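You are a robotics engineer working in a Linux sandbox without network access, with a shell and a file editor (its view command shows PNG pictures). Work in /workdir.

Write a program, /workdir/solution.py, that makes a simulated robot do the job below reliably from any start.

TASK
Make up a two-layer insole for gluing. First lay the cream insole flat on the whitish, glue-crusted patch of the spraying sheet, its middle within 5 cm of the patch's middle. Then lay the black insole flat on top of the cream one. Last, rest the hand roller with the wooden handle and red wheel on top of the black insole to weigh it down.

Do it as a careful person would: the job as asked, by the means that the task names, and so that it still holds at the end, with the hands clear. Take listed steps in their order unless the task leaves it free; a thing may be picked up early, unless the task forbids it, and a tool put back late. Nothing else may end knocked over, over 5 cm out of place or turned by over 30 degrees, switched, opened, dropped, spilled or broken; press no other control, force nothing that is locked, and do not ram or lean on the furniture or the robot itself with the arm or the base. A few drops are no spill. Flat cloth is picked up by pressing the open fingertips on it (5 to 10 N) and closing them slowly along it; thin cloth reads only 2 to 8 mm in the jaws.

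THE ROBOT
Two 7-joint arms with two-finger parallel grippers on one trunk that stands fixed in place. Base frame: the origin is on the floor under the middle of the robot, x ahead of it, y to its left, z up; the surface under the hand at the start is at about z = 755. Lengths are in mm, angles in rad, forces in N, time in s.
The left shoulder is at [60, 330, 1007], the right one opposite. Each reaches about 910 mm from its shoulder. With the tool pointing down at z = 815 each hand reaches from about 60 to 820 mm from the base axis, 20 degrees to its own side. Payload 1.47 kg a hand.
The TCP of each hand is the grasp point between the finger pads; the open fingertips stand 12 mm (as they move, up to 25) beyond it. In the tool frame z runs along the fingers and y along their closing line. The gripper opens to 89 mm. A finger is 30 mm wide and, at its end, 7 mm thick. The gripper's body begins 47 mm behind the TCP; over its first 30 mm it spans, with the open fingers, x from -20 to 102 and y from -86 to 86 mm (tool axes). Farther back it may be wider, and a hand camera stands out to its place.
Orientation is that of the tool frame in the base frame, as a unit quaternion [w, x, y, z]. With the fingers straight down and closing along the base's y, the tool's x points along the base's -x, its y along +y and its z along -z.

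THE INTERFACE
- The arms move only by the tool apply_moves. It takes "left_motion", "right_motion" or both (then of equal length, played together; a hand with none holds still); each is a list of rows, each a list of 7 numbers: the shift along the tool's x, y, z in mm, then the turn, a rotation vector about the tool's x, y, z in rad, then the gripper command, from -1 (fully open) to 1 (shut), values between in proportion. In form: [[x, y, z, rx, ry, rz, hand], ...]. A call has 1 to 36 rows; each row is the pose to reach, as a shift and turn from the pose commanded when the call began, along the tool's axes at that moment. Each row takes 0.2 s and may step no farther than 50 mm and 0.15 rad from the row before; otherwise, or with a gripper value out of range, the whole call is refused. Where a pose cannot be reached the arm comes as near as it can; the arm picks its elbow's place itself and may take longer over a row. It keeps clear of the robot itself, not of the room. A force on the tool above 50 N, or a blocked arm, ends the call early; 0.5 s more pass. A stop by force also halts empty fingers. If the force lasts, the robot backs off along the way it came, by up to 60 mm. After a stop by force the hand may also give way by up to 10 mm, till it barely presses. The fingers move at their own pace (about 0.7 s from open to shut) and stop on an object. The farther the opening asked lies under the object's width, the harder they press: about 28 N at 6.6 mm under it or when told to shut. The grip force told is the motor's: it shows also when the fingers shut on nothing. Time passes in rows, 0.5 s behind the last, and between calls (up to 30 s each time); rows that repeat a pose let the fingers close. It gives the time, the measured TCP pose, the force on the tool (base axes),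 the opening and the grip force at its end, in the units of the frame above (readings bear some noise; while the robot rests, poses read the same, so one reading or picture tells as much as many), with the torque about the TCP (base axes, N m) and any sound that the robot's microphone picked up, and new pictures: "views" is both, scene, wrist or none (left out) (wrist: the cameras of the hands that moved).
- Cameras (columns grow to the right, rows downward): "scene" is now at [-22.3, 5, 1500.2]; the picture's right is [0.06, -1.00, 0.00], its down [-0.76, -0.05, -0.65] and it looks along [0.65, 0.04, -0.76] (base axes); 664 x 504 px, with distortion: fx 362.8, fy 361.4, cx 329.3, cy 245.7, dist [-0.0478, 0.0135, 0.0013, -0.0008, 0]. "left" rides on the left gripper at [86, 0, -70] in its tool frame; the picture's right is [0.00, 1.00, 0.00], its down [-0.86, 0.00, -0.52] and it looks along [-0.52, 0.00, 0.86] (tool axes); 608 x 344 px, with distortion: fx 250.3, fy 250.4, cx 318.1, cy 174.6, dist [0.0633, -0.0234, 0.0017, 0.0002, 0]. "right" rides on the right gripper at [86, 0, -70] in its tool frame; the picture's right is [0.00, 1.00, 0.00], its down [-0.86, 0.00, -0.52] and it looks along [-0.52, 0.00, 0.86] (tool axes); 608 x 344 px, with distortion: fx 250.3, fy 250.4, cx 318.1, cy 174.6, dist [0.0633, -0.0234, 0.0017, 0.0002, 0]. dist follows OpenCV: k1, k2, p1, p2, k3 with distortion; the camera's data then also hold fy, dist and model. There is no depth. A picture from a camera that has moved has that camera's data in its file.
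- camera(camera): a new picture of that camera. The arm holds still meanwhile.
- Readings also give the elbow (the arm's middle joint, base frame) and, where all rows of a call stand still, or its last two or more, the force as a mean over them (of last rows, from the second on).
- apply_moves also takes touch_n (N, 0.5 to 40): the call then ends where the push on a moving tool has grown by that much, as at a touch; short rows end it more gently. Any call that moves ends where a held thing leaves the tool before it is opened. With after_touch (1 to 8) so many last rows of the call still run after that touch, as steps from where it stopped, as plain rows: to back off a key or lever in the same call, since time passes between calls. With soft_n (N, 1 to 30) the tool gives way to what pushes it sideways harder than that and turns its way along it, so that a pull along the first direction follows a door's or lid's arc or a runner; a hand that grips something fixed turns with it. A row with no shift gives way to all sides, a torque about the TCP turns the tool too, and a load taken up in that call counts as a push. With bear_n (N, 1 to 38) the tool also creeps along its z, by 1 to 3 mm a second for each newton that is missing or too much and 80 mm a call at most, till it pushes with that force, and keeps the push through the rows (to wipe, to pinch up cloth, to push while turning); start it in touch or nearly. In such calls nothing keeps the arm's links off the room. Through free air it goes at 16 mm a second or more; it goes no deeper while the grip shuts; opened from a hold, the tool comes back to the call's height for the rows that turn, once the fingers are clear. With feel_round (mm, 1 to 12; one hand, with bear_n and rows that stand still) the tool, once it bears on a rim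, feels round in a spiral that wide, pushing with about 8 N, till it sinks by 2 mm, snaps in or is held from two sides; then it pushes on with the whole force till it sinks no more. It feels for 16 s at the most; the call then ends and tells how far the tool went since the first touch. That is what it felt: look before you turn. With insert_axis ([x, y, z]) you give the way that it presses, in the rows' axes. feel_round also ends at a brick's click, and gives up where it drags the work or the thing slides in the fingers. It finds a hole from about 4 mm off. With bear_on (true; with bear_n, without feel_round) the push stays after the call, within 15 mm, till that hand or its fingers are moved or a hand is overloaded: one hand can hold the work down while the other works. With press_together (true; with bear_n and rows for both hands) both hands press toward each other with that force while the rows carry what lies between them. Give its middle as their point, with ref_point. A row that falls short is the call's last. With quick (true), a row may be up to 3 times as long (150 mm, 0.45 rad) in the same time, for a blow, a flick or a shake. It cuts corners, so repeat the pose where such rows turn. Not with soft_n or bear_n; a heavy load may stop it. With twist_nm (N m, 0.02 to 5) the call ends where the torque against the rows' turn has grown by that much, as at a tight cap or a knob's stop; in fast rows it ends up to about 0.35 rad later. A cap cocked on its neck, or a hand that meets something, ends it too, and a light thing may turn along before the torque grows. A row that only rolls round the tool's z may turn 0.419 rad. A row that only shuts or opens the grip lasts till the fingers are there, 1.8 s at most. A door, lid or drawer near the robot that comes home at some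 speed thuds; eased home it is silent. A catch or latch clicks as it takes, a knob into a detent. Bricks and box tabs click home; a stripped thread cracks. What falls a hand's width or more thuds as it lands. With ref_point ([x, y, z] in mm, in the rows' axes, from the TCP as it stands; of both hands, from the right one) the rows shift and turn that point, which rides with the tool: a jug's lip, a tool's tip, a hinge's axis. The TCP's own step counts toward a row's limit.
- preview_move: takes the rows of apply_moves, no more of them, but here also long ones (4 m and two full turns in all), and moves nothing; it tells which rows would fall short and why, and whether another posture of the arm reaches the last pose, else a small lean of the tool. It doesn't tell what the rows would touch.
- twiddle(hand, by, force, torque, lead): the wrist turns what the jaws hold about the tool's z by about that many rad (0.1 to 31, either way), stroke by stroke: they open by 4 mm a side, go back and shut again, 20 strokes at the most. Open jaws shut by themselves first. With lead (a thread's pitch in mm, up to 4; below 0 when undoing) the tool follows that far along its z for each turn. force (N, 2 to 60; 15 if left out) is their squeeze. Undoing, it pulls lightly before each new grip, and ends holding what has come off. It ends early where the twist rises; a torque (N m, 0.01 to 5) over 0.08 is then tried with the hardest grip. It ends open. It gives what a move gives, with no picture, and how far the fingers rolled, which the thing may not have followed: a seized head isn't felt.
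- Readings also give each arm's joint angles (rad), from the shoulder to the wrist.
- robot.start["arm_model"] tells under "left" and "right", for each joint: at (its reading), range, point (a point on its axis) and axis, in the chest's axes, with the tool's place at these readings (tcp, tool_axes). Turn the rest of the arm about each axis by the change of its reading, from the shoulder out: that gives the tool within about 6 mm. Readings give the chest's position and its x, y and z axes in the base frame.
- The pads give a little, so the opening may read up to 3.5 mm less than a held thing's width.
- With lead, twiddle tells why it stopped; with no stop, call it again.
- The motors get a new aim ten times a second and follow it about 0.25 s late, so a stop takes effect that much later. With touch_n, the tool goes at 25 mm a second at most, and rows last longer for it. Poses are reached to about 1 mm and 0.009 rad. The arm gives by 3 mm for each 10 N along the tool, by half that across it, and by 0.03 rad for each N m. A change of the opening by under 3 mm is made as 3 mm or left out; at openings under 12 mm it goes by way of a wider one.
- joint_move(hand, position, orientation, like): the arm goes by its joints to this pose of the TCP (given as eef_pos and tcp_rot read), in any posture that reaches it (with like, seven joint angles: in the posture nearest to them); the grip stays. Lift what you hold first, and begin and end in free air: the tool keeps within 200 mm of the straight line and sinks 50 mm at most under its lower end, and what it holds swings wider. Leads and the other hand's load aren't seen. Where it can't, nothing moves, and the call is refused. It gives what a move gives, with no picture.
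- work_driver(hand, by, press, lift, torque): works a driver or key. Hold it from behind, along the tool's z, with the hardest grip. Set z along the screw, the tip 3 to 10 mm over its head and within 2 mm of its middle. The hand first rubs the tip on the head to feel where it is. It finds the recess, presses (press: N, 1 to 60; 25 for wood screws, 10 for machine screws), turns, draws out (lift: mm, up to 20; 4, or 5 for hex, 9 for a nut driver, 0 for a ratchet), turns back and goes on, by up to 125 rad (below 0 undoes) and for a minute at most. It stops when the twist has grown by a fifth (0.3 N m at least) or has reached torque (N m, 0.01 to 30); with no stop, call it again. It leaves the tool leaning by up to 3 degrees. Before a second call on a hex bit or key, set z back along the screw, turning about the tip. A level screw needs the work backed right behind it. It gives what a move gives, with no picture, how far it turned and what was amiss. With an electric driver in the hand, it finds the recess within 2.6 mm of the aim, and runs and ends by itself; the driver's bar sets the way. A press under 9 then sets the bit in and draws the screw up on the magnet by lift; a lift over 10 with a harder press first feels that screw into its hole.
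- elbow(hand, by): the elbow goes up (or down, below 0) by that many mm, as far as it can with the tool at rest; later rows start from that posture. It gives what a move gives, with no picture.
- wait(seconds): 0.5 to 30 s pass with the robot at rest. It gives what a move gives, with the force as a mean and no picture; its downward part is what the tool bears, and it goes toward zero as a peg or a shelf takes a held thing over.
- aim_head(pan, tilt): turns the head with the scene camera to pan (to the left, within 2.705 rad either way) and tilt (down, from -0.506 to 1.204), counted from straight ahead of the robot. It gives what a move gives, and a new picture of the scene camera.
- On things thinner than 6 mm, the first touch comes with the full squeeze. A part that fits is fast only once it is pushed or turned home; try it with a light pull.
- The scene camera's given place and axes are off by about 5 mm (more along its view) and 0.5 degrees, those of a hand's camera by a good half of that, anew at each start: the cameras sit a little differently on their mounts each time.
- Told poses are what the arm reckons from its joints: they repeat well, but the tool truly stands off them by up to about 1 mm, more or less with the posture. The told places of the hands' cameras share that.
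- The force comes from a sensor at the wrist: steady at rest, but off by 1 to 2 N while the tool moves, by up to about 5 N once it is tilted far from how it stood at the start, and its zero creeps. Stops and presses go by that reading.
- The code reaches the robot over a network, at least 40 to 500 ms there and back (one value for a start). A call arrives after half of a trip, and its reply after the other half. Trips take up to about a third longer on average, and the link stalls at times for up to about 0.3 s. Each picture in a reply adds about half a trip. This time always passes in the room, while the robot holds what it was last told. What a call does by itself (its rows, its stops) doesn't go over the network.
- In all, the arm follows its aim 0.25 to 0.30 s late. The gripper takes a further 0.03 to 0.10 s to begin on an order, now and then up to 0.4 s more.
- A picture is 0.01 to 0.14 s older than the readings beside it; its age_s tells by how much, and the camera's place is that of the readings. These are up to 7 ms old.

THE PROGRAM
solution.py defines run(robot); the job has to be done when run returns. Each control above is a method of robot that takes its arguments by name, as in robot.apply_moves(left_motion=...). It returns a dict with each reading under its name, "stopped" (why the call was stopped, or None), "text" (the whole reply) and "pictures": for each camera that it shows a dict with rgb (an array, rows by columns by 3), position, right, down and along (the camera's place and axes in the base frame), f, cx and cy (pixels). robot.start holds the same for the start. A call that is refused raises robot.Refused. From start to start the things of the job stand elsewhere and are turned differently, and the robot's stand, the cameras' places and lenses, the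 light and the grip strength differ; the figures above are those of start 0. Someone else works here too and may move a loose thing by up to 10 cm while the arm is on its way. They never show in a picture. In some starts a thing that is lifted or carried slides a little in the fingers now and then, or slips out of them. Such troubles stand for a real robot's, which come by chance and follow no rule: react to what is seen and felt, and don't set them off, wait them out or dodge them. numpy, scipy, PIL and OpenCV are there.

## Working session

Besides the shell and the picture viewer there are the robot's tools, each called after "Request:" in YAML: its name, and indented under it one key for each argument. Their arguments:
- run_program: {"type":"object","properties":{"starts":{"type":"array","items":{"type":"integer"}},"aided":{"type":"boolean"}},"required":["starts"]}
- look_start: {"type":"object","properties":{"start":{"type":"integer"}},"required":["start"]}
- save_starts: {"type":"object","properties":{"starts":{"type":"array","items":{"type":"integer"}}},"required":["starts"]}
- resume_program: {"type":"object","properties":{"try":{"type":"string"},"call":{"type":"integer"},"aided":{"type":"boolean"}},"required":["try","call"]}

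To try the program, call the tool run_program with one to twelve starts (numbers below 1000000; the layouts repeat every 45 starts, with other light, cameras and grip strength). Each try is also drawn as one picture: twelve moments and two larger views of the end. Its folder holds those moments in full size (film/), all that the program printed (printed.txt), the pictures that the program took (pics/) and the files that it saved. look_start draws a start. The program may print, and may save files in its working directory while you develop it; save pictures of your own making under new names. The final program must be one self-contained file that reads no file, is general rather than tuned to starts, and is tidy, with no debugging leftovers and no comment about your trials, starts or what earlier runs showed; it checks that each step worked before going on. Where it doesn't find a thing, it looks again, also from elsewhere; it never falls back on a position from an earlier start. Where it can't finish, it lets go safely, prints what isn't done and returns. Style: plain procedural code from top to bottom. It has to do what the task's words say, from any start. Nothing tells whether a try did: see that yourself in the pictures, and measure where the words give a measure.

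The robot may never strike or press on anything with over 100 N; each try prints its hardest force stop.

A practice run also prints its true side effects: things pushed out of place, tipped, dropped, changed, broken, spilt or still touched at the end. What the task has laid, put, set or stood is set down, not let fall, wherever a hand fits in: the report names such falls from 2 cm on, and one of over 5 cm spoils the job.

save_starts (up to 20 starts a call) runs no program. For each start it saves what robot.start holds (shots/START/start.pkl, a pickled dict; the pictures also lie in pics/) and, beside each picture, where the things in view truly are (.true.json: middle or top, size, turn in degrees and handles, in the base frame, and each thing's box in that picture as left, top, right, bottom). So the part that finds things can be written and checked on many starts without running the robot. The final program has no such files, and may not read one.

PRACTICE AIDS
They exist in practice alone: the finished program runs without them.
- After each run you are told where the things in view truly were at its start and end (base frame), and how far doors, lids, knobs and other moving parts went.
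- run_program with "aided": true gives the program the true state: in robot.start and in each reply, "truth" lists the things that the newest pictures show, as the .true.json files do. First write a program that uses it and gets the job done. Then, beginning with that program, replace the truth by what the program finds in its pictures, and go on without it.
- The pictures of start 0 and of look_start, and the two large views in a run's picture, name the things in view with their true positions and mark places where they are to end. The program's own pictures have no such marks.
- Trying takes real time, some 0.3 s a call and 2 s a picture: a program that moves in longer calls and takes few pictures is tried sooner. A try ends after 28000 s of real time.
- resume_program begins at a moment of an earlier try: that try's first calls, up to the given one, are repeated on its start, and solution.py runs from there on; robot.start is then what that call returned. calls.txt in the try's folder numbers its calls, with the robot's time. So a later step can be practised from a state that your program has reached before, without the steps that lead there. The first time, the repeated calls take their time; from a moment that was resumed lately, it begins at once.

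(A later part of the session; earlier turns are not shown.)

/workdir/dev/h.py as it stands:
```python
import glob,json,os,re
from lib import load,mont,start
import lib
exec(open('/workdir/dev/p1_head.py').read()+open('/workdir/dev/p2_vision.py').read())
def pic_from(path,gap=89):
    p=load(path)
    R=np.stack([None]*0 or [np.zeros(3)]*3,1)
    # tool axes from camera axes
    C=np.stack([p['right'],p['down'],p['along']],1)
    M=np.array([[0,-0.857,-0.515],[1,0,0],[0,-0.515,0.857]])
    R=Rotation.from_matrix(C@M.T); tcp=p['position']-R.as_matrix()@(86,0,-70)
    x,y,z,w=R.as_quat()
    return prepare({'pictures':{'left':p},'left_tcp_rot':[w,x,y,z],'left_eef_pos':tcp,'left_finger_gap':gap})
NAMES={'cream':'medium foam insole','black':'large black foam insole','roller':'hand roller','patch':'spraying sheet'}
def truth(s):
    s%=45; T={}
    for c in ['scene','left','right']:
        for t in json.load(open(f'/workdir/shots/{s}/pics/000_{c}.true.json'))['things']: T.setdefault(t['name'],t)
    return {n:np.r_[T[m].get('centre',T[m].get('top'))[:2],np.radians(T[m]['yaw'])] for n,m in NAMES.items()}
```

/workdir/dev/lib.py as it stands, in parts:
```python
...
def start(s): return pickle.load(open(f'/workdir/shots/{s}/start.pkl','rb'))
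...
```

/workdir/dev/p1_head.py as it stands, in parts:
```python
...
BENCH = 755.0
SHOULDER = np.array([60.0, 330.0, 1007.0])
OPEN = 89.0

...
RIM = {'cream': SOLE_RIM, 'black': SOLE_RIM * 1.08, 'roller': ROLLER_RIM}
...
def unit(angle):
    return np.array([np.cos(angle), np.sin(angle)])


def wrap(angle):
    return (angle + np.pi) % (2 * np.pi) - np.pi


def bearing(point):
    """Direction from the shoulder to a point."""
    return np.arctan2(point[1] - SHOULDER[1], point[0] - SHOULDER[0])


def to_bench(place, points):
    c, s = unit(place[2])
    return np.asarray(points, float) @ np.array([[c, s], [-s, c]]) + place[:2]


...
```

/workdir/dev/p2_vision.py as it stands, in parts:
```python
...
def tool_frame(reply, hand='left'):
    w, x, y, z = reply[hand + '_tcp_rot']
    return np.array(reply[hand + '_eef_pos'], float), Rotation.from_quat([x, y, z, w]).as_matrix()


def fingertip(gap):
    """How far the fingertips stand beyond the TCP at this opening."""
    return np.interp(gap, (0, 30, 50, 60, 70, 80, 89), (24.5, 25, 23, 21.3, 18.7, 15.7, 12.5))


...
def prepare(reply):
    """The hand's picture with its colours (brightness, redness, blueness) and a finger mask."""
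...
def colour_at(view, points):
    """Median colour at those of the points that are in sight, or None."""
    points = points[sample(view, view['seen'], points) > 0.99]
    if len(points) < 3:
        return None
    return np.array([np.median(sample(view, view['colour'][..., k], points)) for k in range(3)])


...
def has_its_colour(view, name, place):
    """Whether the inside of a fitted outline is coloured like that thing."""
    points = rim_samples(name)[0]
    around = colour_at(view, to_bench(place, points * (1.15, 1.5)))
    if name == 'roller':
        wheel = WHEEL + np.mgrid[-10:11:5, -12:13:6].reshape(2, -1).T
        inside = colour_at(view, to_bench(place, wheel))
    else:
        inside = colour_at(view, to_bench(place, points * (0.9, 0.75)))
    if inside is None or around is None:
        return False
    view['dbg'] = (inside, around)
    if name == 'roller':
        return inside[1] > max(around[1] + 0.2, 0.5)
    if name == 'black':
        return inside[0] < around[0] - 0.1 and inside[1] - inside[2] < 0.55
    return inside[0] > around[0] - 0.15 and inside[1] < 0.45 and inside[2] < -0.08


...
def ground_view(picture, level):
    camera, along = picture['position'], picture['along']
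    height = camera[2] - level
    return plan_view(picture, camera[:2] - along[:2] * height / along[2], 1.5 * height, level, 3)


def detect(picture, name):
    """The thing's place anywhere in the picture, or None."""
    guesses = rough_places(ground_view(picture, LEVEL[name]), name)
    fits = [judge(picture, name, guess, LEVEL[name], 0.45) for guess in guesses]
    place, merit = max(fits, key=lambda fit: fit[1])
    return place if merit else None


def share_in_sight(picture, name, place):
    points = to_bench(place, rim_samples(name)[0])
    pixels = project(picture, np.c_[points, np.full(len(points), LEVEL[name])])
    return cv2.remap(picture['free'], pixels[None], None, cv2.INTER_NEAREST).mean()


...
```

View /workdir/dev/m.png

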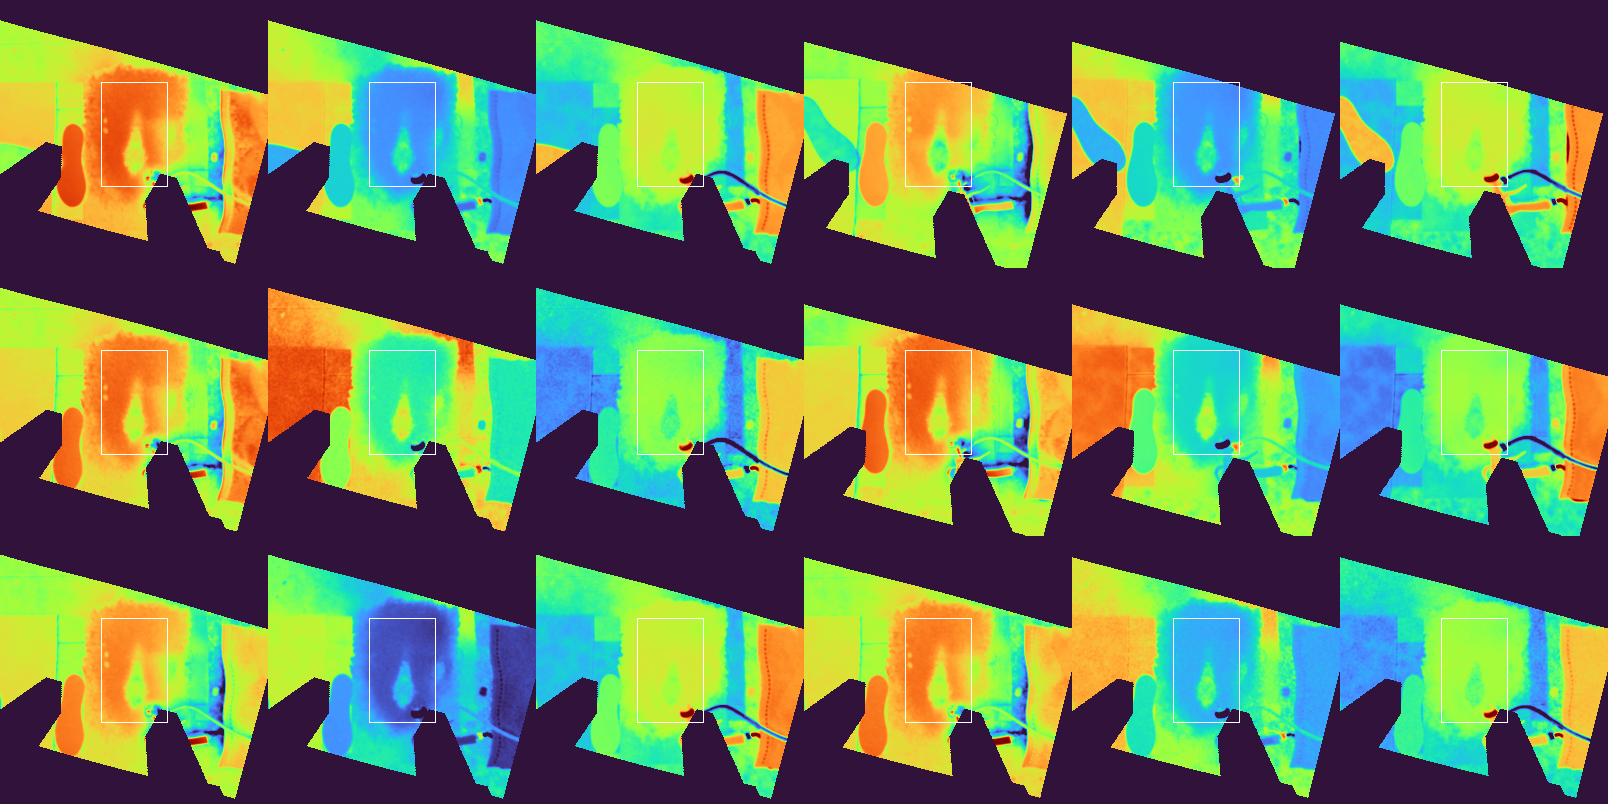

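```bash
cd /workdir/dev; python - <<'E'
s=open('p2_vision.py').read()
s=s.replace("    view['dbg'] = (inside, around)\n","")
s=s.rstrip()+'''


def patch_middle(picture, cream_colour):
    """Middle of the glue crust, which is whiter than the cream insole but not bluish; or None."""
    view = ground_view(picture, BENCH)
    light, red, blue = cv2.split(cv2.GaussianBlur(view['colour'], (0, 0), 1.5) - cream_colour)
    crust = (view['seen'] > 0) & (light > -0.7) & (red < 0.02) & (blue > 0.025) & (blue < 0.18)
    labels, count = ndimage.label(ndimage.binary_opening(crust, np.ones((7, 7))))
    if not count:
        return None
    cells = np.argwhere(labels == 1 + np.bincount(labels.ravel())[1:].argmax())
    low, high = np.percentile(view['corner'] + cells * view['cell'], (1, 99), axis=0)
    print('dbg',low,high)
    return (low + high) / 2 if 200 < min(high - low) and max(high - low) < 500 else None


'''
open('p2_vision.py','w').write(s)
E
cat > t1.py <<'E'
from h import *
import time
for s in (0,3,8,9,23,26,46,58,62,68,75,113):
    fs=sorted(glob.glob(f'../runs/006_start{s}/pics/*left.png'))[1:]
    T=truth(s); o=f'{s} '
    for k,f in enumerate(fs):
        p=pic_from(f)
        for n in RIM:
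            t0=time.time(); d=detect(p,n); dt=time.time()-t0
            sh=share_in_sight(p,n,T[n])
            if d is not None: o+=f' | {k}{n[0]} {sh:.1f} ({d[0]-T[n][0]:.0f},{d[1]-T[n][1]:.0f},{np.degrees(wrap(d[2]-T[n][2])):.0f})'
            elif sh>0.4: o+=f' | {k}{n[0]} {sh:.1f} MISS'
            if k==0 and n=='cream' and d is not None:
                ref=colour_at(ground_view(p,BENCH),to_bench(d,RIM['cream']*0.7))
                o+=f' patch {np.round(patch_middle(p,ref)-T["patch"][:2])}'
    print(o,f'{dt:.2f}')
E
python t1.py; cat reach.py; python - <<'E'
from lib import *
for s in range(0,35):
    st=start(s); print(s,st['left_eef_pos'],st['left_tcp_rot'],st['right_eef_pos'],st['right_tcp_rot'])
print(start(0)['arm_model']['left'])
E
```

```text
dbg [601.96417283 -62.8685137 ] [979.96417283 222.1314863 ]
0  | 0c 0.8 (-4,-1,0) patch [ 6. -5.] | 0b 0.6 (-6,-6,-0) | 1c 0.5 (-2,1,1) | 1b 0.9 (-4,-2,-0) | 2c 0.7 (-9,2,-0) | 2b 0.7 (-13,-1,-0) | 2r 1.0 (-4,3,-0) 1.56
dbg [ 620.79310931 -121.03241324] [986.79310931 169.96758676]
3  | 0c 1.0 (1,-4,0) patch [ 19. -11.] | 1c 0.7 (4,-1,0) | 1b 1.0 (3,-2,-0) | 2c 0.6 (-3,-3,0) | 2b 0.6 (-4,-6,-0) | 2r 1.0 (-0,-6,-1) 1.60
dbg [657.27049205 -22.99038404] [1032.27049205  265.00961596]
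8  | 0c 0.7 (4,-6,-0) patch [ 10. -14.] | 0b 0.8 (2,-8,-1) | 1c 0.8 (7,-0,-0) | 1b 1.0 (4,-2,-0) | 2c 0.6 (-2,-6,-1) | 2r 0.9 (1,-4,-0) 1.63
dbg [ 650.45087009 -116.73022802] [1013.45087009  174.26977198]
9  | 0c 1.0 (-2,2,-0) patch [-3. -6.] | 0b 0.9 (-1,2,0) | 1c 0.8 (2,1,-0) | 1b 1.0 (-1,1,0) | 2r 1.0 (-2,-1,0) 1.67
dbg [606.65289529 -61.84134413] [984.65289529 220.15865587]
23  | 0c 0.7 (2,0,-1) patch [11. -6.] | 0b 0.8 (-1,-3,0) | 1c 0.4 MISS | 1b 1.0 (-2,-0,-0) | 2c 0.9 (-2,-0,-0) | 2r 1.0 (-2,2,-0) 1.71
dbg [651.3936  -66.91944] [1023.3936   221.08056]
26  | 0c 0.8 (3,2,0) patch [ 2. -8.] | 1c 0.7 (4,3,-0) | 1b 0.8 (0,3,-0) | 2c 0.5 MISS | 2r 1.0 (2,3,0) 1.66
dbg [606.84852985 -66.32953795] [990.84852985 221.67046205]
46  | 0c 0.8 (2,1,0) patch [14. -7.] | 0b 0.5 MISS | 1c 0.6 (5,2,0) | 1b 1.0 (2,3,0) | 2c 0.7 (3,1,0) | 2r 1.0 (2,-1,0) 1.70
dbg [ 657.12632763 -115.41030603] [1014.12632763  172.58969397]
58  | 0c 1.0 (2,1,-0) patch [ 1. -6.] | 0b 0.7 (1,-4,-0) | 1c 0.8 (3,3,0) | 1b 1.0 (-0,1,-0) | 2c 0.4 MISS | 2r 1.0 (1,0,-1) 1.65
dbg [ 655.14405 -122.07056] [1018.14405  171.92944]
62  | 0c 1.0 (2,0,0) patch [  2. -10.] | 0b 0.7 (3,0,0) | 1c 0.8 (9,-0,-1) | 1b 1.0 (4,2,0) | 2c 0.4 MISS | 2r 1.0 (7,-4,0) 1.67
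dbg [607.12811 -66.08883] [988.12811 215.91117]
68  | 0c 0.7 (5,-5,-0) patch [ 13. -10.] | 0b 0.8 (2,-11,1) | 1c 0.4 MISS | 1b 1.0 (3,-2,0) | 2c 0.8 (-2,-5,-1) | 2r 1.0 (-0,-2,-0) 1.66
dbg [654.49348435 -20.37161216] [1029.49348435  270.62838784]
75  | 0c 0.7 (4,-2,-0) patch [  7. -10.] | 0b 0.7 (3,-3,-1) | 1c 0.8 (5,1,-1) | 1b 1.0 (2,1,-1) | 2c 0.6 (0,-2,-0) | 2b 0.5 MISS | 2r 1.0 (3,1,-0) 1.59
dbg [608.39324932 -65.76585659] [983.39324932 219.23414341]
113  | 0c 0.7 (3,-3,-0) patch [11. -8.] | 0b 0.8 (-2,-9,1) | 1c 0.4 MISS | 1b 1.0 (-1,-1,0) | 2c 0.8 (-3,-1,-0) | 2r 1.0 (-0,2,-0) 1.62
import json,numpy as np
from base import tool
SH=np.array([60,330,1007.])
def stretch(p,R):
    d=p-247*R[:,2]-SH; a=d@R[:,2]
    return np.hypot(a,np.sqrt(d@d-a*a)-76)
def tcp(q,h,th,z=757):
    R=tool(h,th); return np.array([*q,z])-20*R[:,2]+15*R[:,0],R
if __name__=='__main__':
  print(stretch(np.array([820,40,782.4]),tool(-.3,np.radians(30))),stretch(np.array([847.8,564.4,788]),tool(.29,np.radians(45))))
  for s in range(35):
    T={}
    for c in ['scene','left','right']:
        for t in json.load(open(f'../shots/{s}/pics/000_{c}.true.json'))['things']: T.setdefault(t['name'],t)
    b=T['large black foam insole']; c=np.array(b['centre'][:2]); a=np.radians(b['yaw']); e=np.array([np.cos(a),np.sin(a)])
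    o=f'{s:2d} dist {np.linalg.norm(c-SH[:2]):.0f} off {np.degrees((a-np.arctan2(*(c-SH[:2])[::-1]))%(2*np.pi)-np.pi):5.0f} '
    for name,ss,sk in (('waist',[-35],[0]),('heel',range(-100,0,10),[0]),('skew15',range(-100,0,10),[-15,0,15]),('toe',[100],[0]),('skew30',[-105,110],[-30,0,30])):
        best=min((stretch(*tcp(c+e*q,a+fl+np.radians(k),np.radians(th))),q,fl,th) for q in ss for k in sk for fl in (0,np.pi) for th in range(0,56,5))
        o+=f'| {name} {best[0]:.0f}{"*" if best[0]>640 else " "} s{best[1]} {"toe" if best[2]==0 else "heel"} th{best[3]}'
    print(o)
0 [469.4, 436.0, 956.7] [0.001, 0.001, 1.0, 0.0] [553.1, -3.4, 994.5] [0.0, 0.0, 1.0, 0.001]
1 [425.9, 511.6, 992.7] [-0.001, 0.0, 1.0, 0.0] [462.5, 15.0, 964.7] [0.0, 0.0, 1.0, 0.0]
2 [399.4, 429.2, 1062.9] [0.0, 0.0, 1.0, 0.0] [461.4, -37.3, 977.9] [0.0, 0.0, 1.0, 0.0]
3 [439.6, 409.8, 1045.6] [0.0, 0.001, 1.0, -0.001] [390.5, 34.0, 1053.4] [0.0, 0.0, 1.0, 0.0]
4 [256.9, 679.0, 988.7] [0.0, 0.0, 1.0, 0.0] [456.5, -78.1, 968.2] [0.0, 0.0, 1.0, 0.0]
5 [406.5, 494.9, 1035.9] [-0.001, 0.0, 1.0, 0.0] [499.4, 58.6, 962.6] [0.002, 0.001, 1.0, -0.001]
6 [446.2, 459.9, 1042.9] [-0.001, 0.0, 1.0, 0.0] [390.4, 33.5, 1062.9] [0.0, 0.0, 1.0, 0.0]
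7 [429.9, 439.2, 1060.6] [0.0, 0.0, 1.0, 0.0] [461.1, 41.0, 1004.0] [0.0, 0.0, 1.0, 0.0]
8 [390.0, 430.0, 1062.7] [0.0, 0.0, 1.0, 0.001] [552.7, 27.4, 959.6] [0.0, 0.0, 1.0, 0.0]
9 [460.2, 375.9, 1063.9] [0.001, -0.001, 1.0, 0.0] [457.8, -67.6, 1032.1] [0.0, 0.0, 1.0, 0.0]
10 [434.8, 491.1, 1063.4] [0.0, 0.0, 1.0, 0.0] [462.8, 24.6, 976.2] [0.0, 0.001, 1.0, 0.0]
11 [409.8, 493.1, 1056.8] [0.001, 0.0, 1.0, 0.0] [462.9, 14.2, 954.0] [0.0, 0.0, 1.0, 0.0]
12 [413.6, 427.2, 1062.8] [0.0, 0.0, 1.0, 0.0] [459.4, 55.7, 962.9] [0.0, 0.001, 1.0, -0.001]
13 [489.0, 433.3, 1052.1] [0.0, 0.0, 1.0, 0.0] [461.7, -25.5, 1020.9] [-0.002, 0.0, 1.0, 0.002]
14 [387.1, 453.9, 969.9] [0.0, 0.0, 1.0, 0.0] [462.3, 9.1, 1059.5] [0.0, 0.0, 1.0, 0.0]
15 [415.6, 487.8, 1040.7] [0.0, 0.0, 1.0, 0.0] [460.1, 49.5, 1036.5] [0.0, 0.0, 1.0, 0.0]
16 [456.1, 395.6, 1059.0] [0.0, 0.0, 1.0, 0.0] [517.1, -23.1, 1018.7] [0.0, 0.001, 1.0, 0.0]
17 [515.5, 407.1, 994.4] [0.0, 0.0, 1.0, 0.0] [462.4, 24.5, 962.6] [0.0, 0.001, 1.0, -0.001]
18 [471.3, 451.2, 1043.8] [0.001, 0.0, 1.0, 0.0] [389.7, -41.0, 1057.7] [0.001, -0.001, 1.0, 0.001]
19 [461.9, 441.7, 989.3] [0.0, 0.0, 1.0, 0.001] [389.3, 43.0, 1046.9] [0.0, 0.0, 1.0, 0.0]
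20 [425.1, 479.5, 1052.4] [0.0, 0.0, 1.0, 0.0] [462.4, 17.5, 992.8] [0.0, 0.0, 1.0, 0.001]
21 [468.5, 471.2, 1055.8] [0.0, 0.0, 1.0, 0.0] [523.6, 25.3, 990.3] [0.001, 0.0, 1.0, 0.0]
22 [398.2, 471.4, 1063.1] [0.002, 0.002, 1.0, 0.0] [503.9, 29.4, 1028.6] [0.0, 0.0, 1.0, 0.0]
23 [353.0, 429.8, 973.3] [0.0, 0.0, 1.0, -0.001] [460.1, 50.5, 980.5] [0.0, 0.0, 1.0, 0.0]
24 [405.4, 496.4, 1041.7] [0.0, 0.0, 1.0, 0.0] [461.3, 39.8, 1042.0] [0.0, 0.0, 1.0, 0.0]
25 [338.6, 487.1, 1048.3] [0.001, 0.0, 1.0, -0.001] [459.3, 56.7, 958.9] [0.0, 0.0, 1.0, 0.0]
26 [385.7, 526.1, 1062.8] [0.0, 0.0, 1.0, 0.0] [461.5, 32.0, 960.5] [0.0, 0.0, 1.0, 0.001]
27 [427.1, 497.2, 1049.5] [0.0, 0.0, 1.0, 0.0] [461.9, -21.1, 1018.6] [-0.001, 0.0, 1.0, 0.0]
28 [402.7, 350.9, 1031.7] [0.0, 0.0, 1.0, 0.0] [462.7, -11.6, 1025.8] [0.0, 0.0, 1.0, 0.0]
29 [418.7, 485.1, 1048.4] [0.0, 0.0, 1.0, 0.0] [462.6, -18.2, 1060.4] [0.002, -0.003, 1.0, 0.0]
30 [455.3, 450.8, 1034.8] [0.0, 0.0, 1.0, 0.0] [462.2, 12.5, 990.0] [0.0, 0.0, 1.0, 0.0]
31 [427.7, 477.5, 1020.6] [0.0, 0.0, 1.0, 0.0] [461.7, -30.8, 1016.8] [0.001, 0.0, 1.0, 0.0]
32 [444.7, 412.2, 1062.9] [0.0, 0.001, 1.0, 0.0] [462.8, 6.8, 1018.8] [0.0, 0.001, 1.0, 0.0]
33 [425.4, 445.3, 1063.7] [0.0, 0.001, 1.0, 0.001] [462.0, 23.9, 992.8] [0.0, 0.0, 1.0, 0.0]
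34 [425.7, 428.9, 1024.2] [0.0, 0.001, 1.0, 0.0] [462.6, 10.0, 1060.9] [-0.001, 0.001, 1.0, 0.0]
{'at': [-1.31092, -0.27053, 0.9889, 2.22163, 0.25621, 1.0835, 2.67891], 'range': [[-3.05433, 3.05433], [-2.02458, 2.05949], [-3.05433, 3.05433], [-0.05236, 3.15905], [-3.05433, 3.05433], [-1.65806, 3.10669], [-3.05433, 3.05433]], 'point': [[60.0, 330.0, 0.0], [60.0, 330.0, 0.0], [39.9, 254.3, 282.3], [89.4, 270.0, 290.1], [400.8, 402.6, 196.4], [400.8, 402.6, 196.4], [469.0, 436.4, 99.5]], 'axis': [[0.0, 0.0, -1.0], [-0.9664, 0.2569, 0.0], [0.0686, 0.2582, -0.9637], [-0.3244, 0.9192, 0.2232], [-0.7922, -0.3929, 0.467], [-0.4448, 0.8956, -0.0009], [-0.0017, 0.0002, 1.0]], 'slides': [False, False, False, False, False, False, False], 'tcp': [469.3, 436.3, -50.2], 'tool_axes': [[-1.0, 0.0017, -0.0017], [0.0017, 1.0, -0.0002], [0.0017, -0.0002, -1.0]]}
```

```bash
cd /workdir/dev; sed -i "/print('dbg'/d" p2_vision.py
cat > p3_motion.py <<'E'
# ---------------------------------------------------------------- moving the hand

class Setback(Exception):
    """A step did not come out as planned."""


def hand_axes(pose):
    """The tool's axes, with the camera on the side that the fingers lean to."""
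    heading, lean, roll = pose[3:]
    return Rotation.from_euler('ZXY', (heading, roll, -lean)).as_matrix() * (1, -1, -1)


def tip_offset(pose, gap):
    """From the TCP to the lowest edge of the fingertips, in the base frame."""
    return hand_axes(pose) @ (-15 * np.clip(pose[4] / 0.2, -1, 1), 0, fingertip(gap))


def hand_pose(arm):
    tcp, axes = tool_frame(arm['reply'])
    heading = np.arctan2(axes[0, 1], -axes[1, 1])
    lean = np.arctan2(axes[:2, 2] @ unit(heading), axes[:2, 0] @ unit(heading))
    pose = np.r_[tcp, heading, lean, -np.arcsin(axes[2, 1])]
    pose[:3] += tip_offset(pose, arm['gap'])
    return pose


def raised(pose, by):
    return pose + (0, 0, by, 0, 0, 0)


def at_height(pose, height):
    return raised(pose, height - pose[2])


def stretch(pose):
    """How far from the shoulder the wrist has to be for this pose."""
    axis = hand_axes(pose)[:, 2]
    span = pose[:3] - tip_offset(pose, 80) - 247 * axis - SHOULDER
    along = span @ axis
    return np.hypot(along, np.sqrt(span @ span - along ** 2) - 76)


def reachable(pose):
    return 170 < stretch(pose) < 640 and abs(wrap(pose[3] - bearing(pose))) < 2.7


def poses_between(start, goal, shares):
    """Poses on the way; the hand never turns through the heading that faces the shoulder."""
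    start, goal = np.array(start), np.array(goal)
    for pose in (start, goal):
        pose[3] = bearing(pose) + wrap(pose[3] - bearing(pose))
    return start + np.outer(shares, goal - start)


def play(arm, poses, gaps, **options):
    """Run through poses and openings, a row each; gives the reason of a stop, if any."""
    for first in range(0, len(poses), 36):
        tcp, axes = tool_frame(arm['reply'])
        rows = []
        for pose, gap in list(zip(poses, gaps))[first:first + 36]:
            shift = (pose[:3] - tip_offset(pose, gap) - tcp) @ axes
            turn = Rotation.from_matrix(axes.T @ hand_axes(pose)).as_rotvec()
            rows.append(np.r_[shift, turn, 1 - 2 * gap / OPEN].tolist())
        arm['reply'], arm['gap'] = arm['robot'].apply_moves(left_motion=rows, **options), gap
        if arm['reply']['stopped']:
            break
    return arm['reply']['stopped']


def move(arm, goal, gap=None, step=40):
    """Ease the fingertips to a pose and an opening, and check that they got there."""
    start, end = poses_between(hand_pose(arm), goal, (0, 1))
    size = (np.linalg.norm((end - start)[:3]) / step + np.linalg.norm((end - start)[3:]) / 0.13)
    count = min(int(size * np.pi / 2) + 2, 36)
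    shares = (1 - np.cos(np.pi * np.arange(1, count + 1) / count)) / 2
    if size * np.pi / 2 > count:
        move(arm, (start + end) / 2, gap, step)
        return move(arm, goal, gap, step)
    gaps = np.full(count, arm['gap'] if gap is None else gap)
    stopped = play(arm, poses_between(start, end, shares), gaps)
    if stopped or np.linalg.norm(hand_pose(arm)[:3] - goal[:3]) > 10:
        raise Setback(stopped or 'the hand fell short of its pose')


def touch_down(arm, pose, lowest, force=2):
    """Sink slowly over a pose until something is felt; gives the height of that."""
    heights = np.arange(hand_pose(arm)[2] - 2, lowest - 2, -2)
    poses = [at_height(pose, height) for height in heights]
    if not play(arm, poses, [arm['gap']] * len(poses), touch_n=force):
        raise Setback('nothing was felt under the hand')
    return hand_pose(arm)[2]


def work_fingers(arm, pose, gap):
    """Open or shut the fingers slowly while their tips keep their place."""
    gaps = np.linspace(arm['gap'], gap, max(int(abs(gap - arm['gap']) / 3.5), 1) + 1)[1:]
    gaps = np.r_[gaps, gap, gap]
    stopped = play(arm, [pose] * len(gaps), gaps)
    if stopped:
        raise Setback(stopped)


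def photograph(arm):
    return prepare({**arm['reply'], 'pictures': arm['robot'].camera(camera='left')['pictures']})


def view_pose(spot, height):
    """A pose from which the camera looks at a spot as steeply as the arm allows."""
    heading = bearing(spot)
    wanted = np.linalg.norm(spot[:2] - SHOULDER[:2]) - 30
    for radius in sorted(range(300, 900, 10), key=lambda radius: abs(radius - wanted)):
        lean = np.clip(0.54 + np.arctan2(wanted - radius, height), 0, 0.8)
        pose = np.r_[SHOULDER[:2] + radius * unit(heading), BENCH + height, heading, lean, 0]
        pose[:3] += tip_offset(pose, OPEN) - hand_axes(pose) @ CAMERA
        if 230 < stretch(pose) < 610:
            break
    return pose


def look(arm, spot, height):
    move(arm, view_pose(np.array(spot, float), height), OPEN)
    return photograph(arm)


def take_start_poses(arm):
    """Park the right hand at its own side and bring the left one over the bench."""
    robot = arm['robot']
    tcp, axes = tool_frame(arm['reply'], 'right')
    shift = (np.array([330, -450, BENCH + 300]) - tcp) @ axes
    count = int(np.linalg.norm(shift) / 40) + 1
    robot.apply_moves(right_motion=[[*(shift * (k + 1) / count).tolist(), 0, 0, 0, -1]
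                                    for k in range(count)])
    pose = view_pose(np.array([700.0, SHOULDER[1]]), 400)
    x, y, z, w = Rotation.from_matrix(hand_axes(pose)).as_quat().tolist()
    arm['reply'] = robot.joint_move(hand='left', position=(pose[:3] - tip_offset(pose, OPEN)).tolist(),
                                    orientation=[w, x, y, z], like=[0, 0, 0, 2, 0, 0.7, 0])


E
sed -i 's/^OPEN = 89.0/CAMERA = np.array([86.0, 0.0, -70.0])\nOPEN = 89.0/' p1_head.py
cat > e5.py <<'E'
def truth_of(arm,name):
    r=arm['robot'].camera(camera='left')
    for t in r.get('truth',[]):
        if t['name'].startswith(name): return t
def tp(t): return np.r_[t['centre'][:2],np.radians(t['yaw'])]
def st(arm,tag):
    r=arm['reply']; p=hand_pose(arm)
    print(tag,np.round(p[:3],1),np.round(p[3:],3),'F',r['left_ft_force'],'T',r['left_ft_torque'],'gap',r['left_finger_gap'],r['left_grip_force'])
def show(t,tag): print('   ',tag,t and (t['centre'],t['yaw'],t['tilt'],t['foot_top_z']))
def run(robot):
    arm={'robot':robot,'reply':robot.start,'gap':OPEN}
    take_start_poses(arm)
    move(arm,view_pose(np.array([700.,280]),300))
    c=tp(truth_of(arm,'medium'))
    pose=np.r_[to_bench(c,(-40,3)),BENCH,c[2]+np.pi-0.164,0.52,0]
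    move(arm,raised(pose,60),76); c=tp(truth_of(arm,'medium'))
    pose=np.r_[to_bench(c,(-40,3)),BENCH,c[2]+np.pi-0.164,0.52,0]
    for roll in (0,0.07,-0.07,0):
        pose[5]=roll
        move(arm,raised(pose,12),76); st(arm,'above')
        h=touch_down(arm,pose,BENCH-12); st(arm,f'touch roll {roll}')
    work_fingers(arm,at_height(pose,h-0.5),48); st(arm,'closed')
    move(arm,raised(pose,16),step=10); st(arm,'lifted'); show(truth_of(arm,'medium'),'lifted')
    h=touch_down(arm,pose,BENCH-12); st(arm,'down'); show(truth_of(arm,'medium'),'down')
    work_fingers(arm,at_height(pose,h+0.5),76); st(arm,'open'); 
    move(arm,raised(pose,70)); show(truth_of(arm,'medium'),'left')
    move(arm,view_pose(np.array([400.,200]),300),OPEN)
    for s,lean,g,flip in ((20,0.6,50,0),(30,0.6,50,0),(62,0.6,80,0),(25,0.1,50,0),(35,0.1,50,0),(62,0.1,80,0)):
        t=truth_of(arm,'hand roller'); c=tp(t)
        hd=c[2] if np.cos(c[2]-bearing(c))>0 else c[2]+np.pi
        pose=np.r_[to_bench(c,(s,0)),750,hd,lean,0]
        move(arm,raised(pose,70),g); c=tp(truth_of(arm,'hand roller'))
        hd=c[2] if np.cos(c[2]-bearing(c))>0 else c[2]+np.pi
        pose=np.r_[to_bench(c,(s,0)),750,hd,lean,0]
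        print('GRIP',s,lean,'toward wheel' if hd==c[2] else 'toward butt')
        move(arm,raised(pose,70),g)
        move(arm,raised(pose,12),g)
        h=touch_down(arm,pose,735)
        move(arm,at_height(pose,h+3))
        work_fingers(arm,at_height(pose,h+3),0); st(arm,'closed'); show(truth_of(arm,'hand roller'),'closed')
        move(arm,at_height(pose,h+40),step=10); robot.wait(seconds=2); show(truth_of(arm,'hand roller'),'lifted')
        h2=touch_down(arm,pose,735,4); st(arm,'down'); show(truth_of(arm,'hand roller'),'down')
        work_fingers(arm,at_height(pose,h2),g); move(arm,raised(pose,120))
E
cat p1_head.py p2_vision.py p3_motion.py e5.py > ../solution.py; cd ..; python -c "
from solution import *
p=np.array([700,200,760,0.3,0.5,0.05]); A=hand_axes(p); print(A, np.linalg.det(A))
x,y,z,w=Rotation.from_matrix(A).as_quat()
print(hand_pose({'reply':{'left_tcp_rot':[w,x,y,z],'left_eef_pos':p[:3]-tip_offset(p,50)},'gap':50}))"
```

```text
[[ 0.84546769  0.29515088  0.44505094]
 [ 0.23645229 -0.95414257  0.1835818 ]
 [ 0.47882638 -0.04997917 -0.87648581]] 0.9999999999999991
[7.0e+02 2.0e+02 7.6e+02 3.0e-01 5.0e-01 5.0e-02]
```

Request:
run_program:
  starts: [1,15]
  aided: true

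```text
start 1: the program crashed; ended at 185 s after 97 calls; force stops 0; side effects: none; picture: runs/007_start1/film.png
truly, at the start (base frame, mm): medium foam insole middle [696.0, 276.0, 755.0], turned -179.0 degrees; spraying sheet top [785.0, 85.0, 755.0], turned -90.0 degrees; large black foam insole middle [704.0, 602.0, 758.0], turned 56.0 degrees; hand roller middle [328.0, 232.0, 763.0], turned -5.0 degrees; spray width knob middle [527.0, 12.0, 765.0], turned to 180.0 degrees (shut 0.0, open 180.0); glue flow knob middle [527.0, -11.0, 765.0], turned to 360.0 degrees (shut 0.0, open 360.0); glue spray gun middle [618.0, -28.0, 771.0], turned 21.0 degrees; spray gun trigger middle [624.0, -26.0, 771.0], turned to -0.0 degrees (shut 0.0, open 16.0); roller wheel middle [405.0, 224.0, 769.0], turned to -0.0 degrees (shut 0.0, open 360.0); crumpled film scrap middle [718.0, -159.0, 755.0]; rubber band middle [784.0, -78.0, 756.0], turned -75.0 degrees; rubber band middle [827.0, -81.0, 756.0], turned -75.0 degrees
truly, at the end (base frame, mm): medium foam insole middle [697.0, 279.0, 754.0], turned 180.0 degrees; spraying sheet top [785.0, 85.0, 755.0], turned -90.0 degrees; large black foam insole middle [704.0, 602.0, 758.0], turned 56.0 degrees; hand roller middle [330.0, 231.0, 763.0], turned -4.0 degrees; roller wheel middle [407.0, 225.0, 769.0], turned to 26.7 degrees (shut 0.0, open 360.0); spray width knob middle [527.0, 12.0, 765.0], turned to 180.0 degrees (shut 0.0, open 180.0); glue flow knob middle [527.0, -11.0, 765.0], turned to 360.0 degrees (shut 0.0, open 360.0); glue spray gun middle [618.0, -28.0, 771.0], turned 21.0 degrees; spray gun trigger middle [624.0, -26.0, 771.0], turned to -0.0 degrees (shut 0.0, open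 16.0); blue air hose middle [591.0, -549.0, 797.0]; blue crate lid middle [658.0, -395.0, 757.0], turned -90.0 degrees
truly, parts that move: spray width knob turns from 0 (shut) to 180 (open) degrees: 180 at the start, 180 to 180 on the way, 180 at the end; glue flow knob turns from 0 (shut) to 360 (open) degrees: 360 at the start, 360 to 360 on the way, 360 at the end; spray gun trigger turns from 0 (shut) to 16 (open) degrees: -0 at the start, -0 to -0 on the way, -0 at the end; roller wheel turns from 0 (shut) to 360 (open) degrees: -0 at the start, -1.6 to 30.9 on the way, 26.7 at the end
P 20 0.6 toward wheel
closed [348.6 230.2 754. ] [-0.087  0.603  0.008] F [0.0, 0.0, 3.0] T [0.04, -0.03, 0.0] gap 19.2 22.6
    closed ([330.0, 232.0, 763.0], -6.0, 0, [750.0, 777.0])
    lifted ([328.0, 232.0, 801.0], -5.0, 12, [771.0, 830.0])
down [348.4 230.4 755.2] [-0.084  0.594 -0.001] F [0.0, -0.4, -0.1] T [0.0, -0.04, 0.01] gap 18.8 20.3
    down ([328.0, 233.0, 763.0], -5.0, 0, [750.0, 777.0])
GRIP 30 0.6 toward wheel
closed [356.9 229.9 756.7] [-0.109  0.6   -0.002] F [-0.2, 0.0, -0.1] T [0.0, -0.03, -0.01] gap 16.4 27.8
    closed ([328.0, 233.0, 763.0], -6.0, 0, [750.0, 777.0])
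    lifted ([329.0, 233.0, 800.0], -6.0, 0, [786.0, 814.0])
down [356.8 230.6 756.9] [-0.103  0.601  0.005] F [-0.8, 0.3, 0.8] T [0.0, -0.04, 0.03] gap 16.4 28.0
    down ([328.0, 234.0, 763.0], -6.0, 0, [750.0, 777.0])
GRIP 62 0.6 toward wheel
closed [388.5 226.6 752.9] [-0.108  0.602  0.002] F [-0.4, 0.0, -1.5] T [-0.01, -0.1, 0.0] gap 58.8 27.2
    closed ([325.0, 233.0, 765.0], -5.0, 1, [750.0, 779.0])
    lifted ([325.0, 233.0, 802.0], -5.0, 1, [788.0, 817.0])
down [388.9 226.6 750.6] [-0.098  0.595  0.001] F [-0.7, 0.8, -0.3] T [-0.01, -0.11, 0.0] gap 58.8 27.5
    down ([325.0, 232.0, 764.0], -5.0, 0, [750.0, 777.0])
GRIP 25 0.1 toward wheel
closed [350.2 229.5 753.4] [-0.09   0.1   -0.001] F [-0.2, -0.1, 0.1] T [0.01, -0.05, 0.0] gap 18.4 27.7
    closed ([326.0, 232.0, 763.0], -5.0, 0, [750.0, 777.0])
    lifted ([327.0, 232.0, 800.0], -5.0, 0, [786.0, 814.0])
down [352.  229.8 753.2] [-0.08   0.1   -0.002] F [-0.4, 0.2, 0.4] T [0.0, -0.09, 0.01] gap 18.4 27.7
    down ([328.0, 232.0, 763.0], -4.0, 0, [750.0, 777.0])
GRIP 35 0.1 toward wheel
closed [361.9 228.3 771.8] [-0.082  0.102 -0.002] F [-0.1, 0.9, 4.5] T [0.03, 0.01, -0.01] gap 0.0 21.8
    closed ([330.0, 231.0, 763.0], -4.0, 0, [750.0, 777.0])
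Traceback (most recent call last):
  File "solution.py", line 455, in run
    move(arm,at_height(pose,h+40),step=10); robot.wait(seconds=2); show(truth_of(arm,'hand roller'),'lifted')
    ~~~~^^^^^^^^^^^^^^^^^^^^^^^^^^^^^^^^^^
  File "solution.py", line 358, in move
    raise Setback(stopped or 'the hand fell short of its pose')
<run_path>.Setback: stopped in row 4 (left hand): the held thing left the tool; the commanded pose is now the measured one

start 15: the program ran to its end; ended at 250 s after 119 calls; force stops 0; side effects: none; picture: runs/007_start15/film.png
truly, at the start (base frame, mm): medium foam insole middle [696.0, 276.0, 755.0], turned -179.0 degrees; spraying sheet top [785.0, 85.0, 755.0], turned -90.0 degrees; large black foam insole middle [636.0, 515.0, 758.0], turned 4.0 degrees; hand roller middle [353.0, 185.0, 763.0], turned 167.0 degrees; spray width knob middle [527.0, 12.0, 765.0], turned to 180.0 degrees (shut 0.0, open 180.0); glue flow knob middle [527.0, -11.0, 765.0], turned to 360.0 degrees (shut 0.0, open 360.0); glue spray gun middle [618.0, -27.0, 771.0], turned 21.0 degrees; spray gun trigger middle [624.0, -26.0, 771.0], turned to -0.0 degrees (shut 0.0, open 16.0); roller wheel middle [278.0, 203.0, 769.0], turned to -0.0 degrees (shut 0.0, open 360.0); rubber band middle [784.0, -78.0, 756.0], turned -75.0 degrees
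truly, at the end (base frame, mm): medium foam insole middle [696.0, 278.0, 754.0], turned 179.0 degrees; spraying sheet top [785.0, 85.0, 755.0], turned -90.0 degrees; hand roller middle [337.0, 133.0, 763.0], turned 127.0 degrees; roller wheel middle [292.0, 196.0, 769.0], turned to -27.0 degrees (shut 0.0, open 360.0); spray width knob middle [527.0, 12.0, 765.0], turned to 180.0 degrees (shut 0.0, open 180.0); glue flow knob middle [527.0, -11.0, 765.0], turned to 360.0 degrees (shut 0.0, open 360.0); glue spray gun middle [618.0, -27.0, 771.0], turned 21.0 degrees; blue air hose middle [591.0, -549.0, 797.0]; spray gun trigger middle [624.0, -26.0, 771.0], turned to -0.0 degrees (shut 0.0, open 16.0); blue crate lid middle [658.0, -395.0, 757.0], turned -90.0 degrees
truly, parts that move: spray width knob turns from 0 (shut) to 180 (open) degrees: 180 at the start, 180 to 180 on the way, 180 at the end; glue flow knob turns from 0 (shut) to 360 (open) degrees: 360 at the start, 360 to 360 on the way, 360 at the end; spray gun trigger turns from 0 (shut) to 16 (open) degrees: -0 at the start, -0 to -0 on the way, -0 at the end; roller wheel turns from 0 (shut) to 360 (open) degrees: -0 at the start, -31.3 to -0 on the way, -27 at the end
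0, 0, [753.0, 756.0])
GRIP 20 0.6 toward butt
closed [328.1 146.  753.2] [-0.903  0.605 -0.005] F [0.2, 0.3, 3.2] T [0.03, 0.03, 0.01] gap 20.7 26.9
    closed ([339.0, 130.0, 763.0], 128.0, 0, [750.0, 777.0])
    lifted ([339.0, 131.0, 799.0], 127.0, 0, [785.0, 813.0])
down [328.5 146.8 753.5] [-0.903  0.599  0.008] F [0.4, 0.3, 0.1] T [-0.03, 0.02, -0.04] gap 20.7 27.0
    down ([340.0, 131.0, 764.0], 128.0, 1, [750.0, 777.0])
GRIP 30 0.6 toward butt
closed [320.2 155.3 753.5] [-0.923  0.599  0.005] F [0.5, -0.7, -0.2] T [0.05, 0.02, -0.01] gap 18.5 28.0
    closed ([337.0, 131.0, 763.0], 127.0, 0, [750.0, 777.0])
    lifted ([337.0, 131.0, 800.0], 126.0, 1, [785.0, 814.0])
down [320.2 154.3 753.4] [-0.925  0.603  0.006] F [-0.2, 0.1, -0.2] T [-0.01, -0.05, 0.01] gap 18.5 27.8
    down ([337.0, 130.0, 763.0], 126.0, 0, [750.0, 777.0])
GRIP 62 0.6 toward butt
closed [299.1 182.2 752.7] [-0.924  0.596 -0.   ] F [0.3, -0.3, -1.7] T [0.07, 0.05, -0.01] gap 58.5 27.1
    closed ([336.0, 134.0, 766.0], 128.0, 0, [752.0, 779.0])
    lifted ([336.0, 134.0, 804.0], 128.0, 0, [790.0, 818.0])
down [299.9 180.2 750.2] [-0.93   0.6   -0.001] F [0.5, -0.5, 0.1] T [0.05, -0.02, 0.02] gap 58.1 27.2
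    down ([336.0, 132.0, 763.0], 127.0, 0, [750.0, 777.0])
GRIP 25 0.1 toward butt
closed [321.5 153.6 754.9] [-0.904  0.105 -0.005] F [-0.2, -0.2, 2.5] T [0.04, 0.01, -0.01] gap 21.5 27.3
    closed ([337.0, 133.0, 763.0], 128.0, 0, [750.0, 777.0])
    lifted ([336.0, 133.0, 798.0], 127.0, 1, [784.0, 812.0])
down [321.  153.6 755.1] [-0.906  0.096 -0.005] F [0.7, -0.3, 0.1] T [0.01, 0.06, -0.03] gap 21.5 27.6
    down ([336.0, 133.0, 763.0], 127.0, 0, [750.0, 777.0])
GRIP 35 0.1 toward butt
closed [315.3 161.2 754.6] [-0.924  0.104 -0.006] F [-0.3, -0.1, 3.0] T [0.05, 0.01, 0.0] gap 19.2 28.6
    closed ([336.0, 132.0, 763.0], 126.0, 0, [750.0, 777.0])
    lifted ([337.0, 132.0, 798.0], 126.0, 0, [785.0, 812.0])
down [315.6 160.9 754.6] [-0.926  0.102  0.002] F [0.3, -0.4, 0.2] T [0.05, 0.0, 0.0] gap 19.2 28.1
    down ([336.0, 132.0, 763.0], 126.0, 0, [750.0, 777.0])
GRIP 62 0.1 toward butt
closed [301.1 183.1 753.2] [-0.943  0.093 -0.002] F [0.3, -0.4, -1.6] T [0.1, 0.07, -0.02] gap 58.1 26.5
    closed ([337.0, 133.0, 766.0], 126.0, 0, [752.0, 780.0])
    lifted ([337.0, 133.0, 805.0], 126.0, 0, [791.0, 818.0])
down [301.2 183.6 750.2] [-0.944  0.103  0.001] F [-0.5, -0.2, -1.1] T [0.02, -0.05, 0.0] gap 58.1 26.5
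    down ([338.0, 134.0, 763.0], 126.0, 0, [750.0, 777.0])
```

```bash
cd /workdir; head -16 runs/007_start1/printed.txt; head -16 runs/007_start15/printed.txt
```

```text
above [736.  273.9 766.8] [-0.151  0.519  0.001] F [0.0, 0.3, -0.1] T [-0.05, -0.01, -0.03] gap 76.0 0.0
touch roll 0 [735.5 273.  754.7] [-0.141  0.518 -0.01 ] F [-0.3, 0.4, 0.3] T [-0.04, -0.03, -0.02] gap 76.0 0.0
above [735.8 273.8 767. ] [-0.144  0.522  0.076] F [-0.1, 0.0, 0.5] T [0.01, 0.02, 0.0] gap 76.0 0.0
touch roll 0.07 [736.7 273.3 757.8] [-0.152  0.525  0.066] F [-0.1, 0.0, 0.1] T [-0.01, -0.05, 0.01] gap 76.0 0.1
above [736.1 273.6 767.3] [-0.143  0.518 -0.064] F [-0.1, -0.2, -0.3] T [0.02, -0.05, 0.02] gap 76.0 0.1
touch roll -0.07 [736.  274.4 756.1] [-0.141  0.52  -0.07 ] F [-0.6, -0.1, 0.5] T [0.01, -0.05, 0.01] gap 76.0 0.2
above [735.9 273.4 767.4] [-0.151  0.522 -0.005] F [-0.3, -0.3, -0.1] T [0.03, -0.05, 0.02] gap 76.0 0.2
touch roll 0 [736.4 273.9 755.1] [-0.149  0.519  0.002] F [-0.3, 0.2, 0.6] T [-0.01, 0.0, -0.01] gap 76.0 0.5
closed [735.8 273.4 753.9] [-0.143  0.519  0.001] F [-0.5, -0.2, 0.0] T [0.03, -0.07, 0.02] gap 52.4 11.5
lifted [735.6 273.8 771.2] [-0.153  0.519 -0.001] F [0.0, -0.8, -0.2] T [0.1, -0.02, 0.05] gap 52.4 12.0
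    lifted ([695.0, 277.0, 774.0], -178.0, 2, [770.0, 777.0])
down [736.3 273.8 752.8] [-0.143  0.521  0.001] F [-0.2, 0.0, 0.1] T [0.02, -0.02, 0.0] gap 52.4 11.6
    down ([696.0, 276.0, 755.0], -178.0, 2, [752.0, 759.0])
open [736.7 273.3 754.8] [-0.154  0.519 -0.003] F [-1.5, -0.4, 2.9] T [-0.14, 0.04, -0.06] gap 76.0 1.2
    left ([697.0, 279.0, 754.0], 180.0, 0, [753.0, 756.0])
GRIP 20 0.6 toward wheel
above [736.1 273.8 768. ] [-0.155  0.519  0.002] F [0.2, -0.3, -0.3] T [0.04, -0.01, 0.01] gap 75.8 0.0
touch roll 0 [736.2 273.7 755.1] [-0.145  0.521 -0.001] F [0.2, -0.1, 0.0] T [0.01, -0.02, 0.02] gap 75.8 0.1
above [735.3 274.  767. ] [-0.146  0.521  0.066] F [-0.2, 0.2, -0.1] T [-0.03, -0.03, -0.03] gap 75.8 0.1
touch roll 0.07 [736.9 274.1 757.7] [-0.146  0.521  0.066] F [-0.2, 0.2, 0.1] T [0.0, -0.05, 0.0] gap 75.8 0.0
above [735.5 272.9 767.8] [-0.146  0.514 -0.065] F [0.3, -0.3, -0.2] T [0.04, 0.02, 0.02] gap 75.8 0.0
touch roll -0.07 [736.5 274.  756.1] [-0.145  0.519 -0.071] F [0.1, -0.5, 0.1] T [0.05, 0.01, 0.02] gap 75.8 0.1
above [735.9 273.5 766.9] [-0.143  0.527 -0.001] F [-0.1, -0.3, -0.3] T [0.03, -0.04, 0.03] gap 75.8 0.1
touch roll 0 [735.9 274.3 755. ] [-0.144  0.513  0.003] F [-0.1, -0.1, 0.5] T [0.01, 0.03, 0.0] gap 75.8 0.0
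closed [736.4 273.6 754.5] [-0.154  0.526 -0.002] F [-0.1, -0.2, -0.4] T [0.03, -0.04, 0.01] gap 52.2 12.6
lifted [736.  273.4 770.9] [-0.145  0.513  0.001] F [-0.2, -0.1, -0.4] T [0.01, -0.05, 0.01] gap 52.2 12.8
    lifted ([695.0, 275.0, 773.0], -178.0, 2, [770.0, 777.0])
down [735.8 273.6 752.8] [-0.146  0.523  0.004] F [0.4, 0.0, 0.1] T [0.01, 0.0, 0.01] gap 52.2 12.8
    down ([694.0, 275.0, 755.0], -178.0, 1, [752.0, 758.0])
open [736.4 273.8 754.6] [-0.148  0.526 -0.004] F [-1.5, 0.2, 2.8] T [-0.1, 0.07, -0.05] gap 77.0 1.1
    left ([696.0, 278.0, 754.0], 179.0, 0, [753.0, 756.0])
GRIP 20 0.6 toward butt
```

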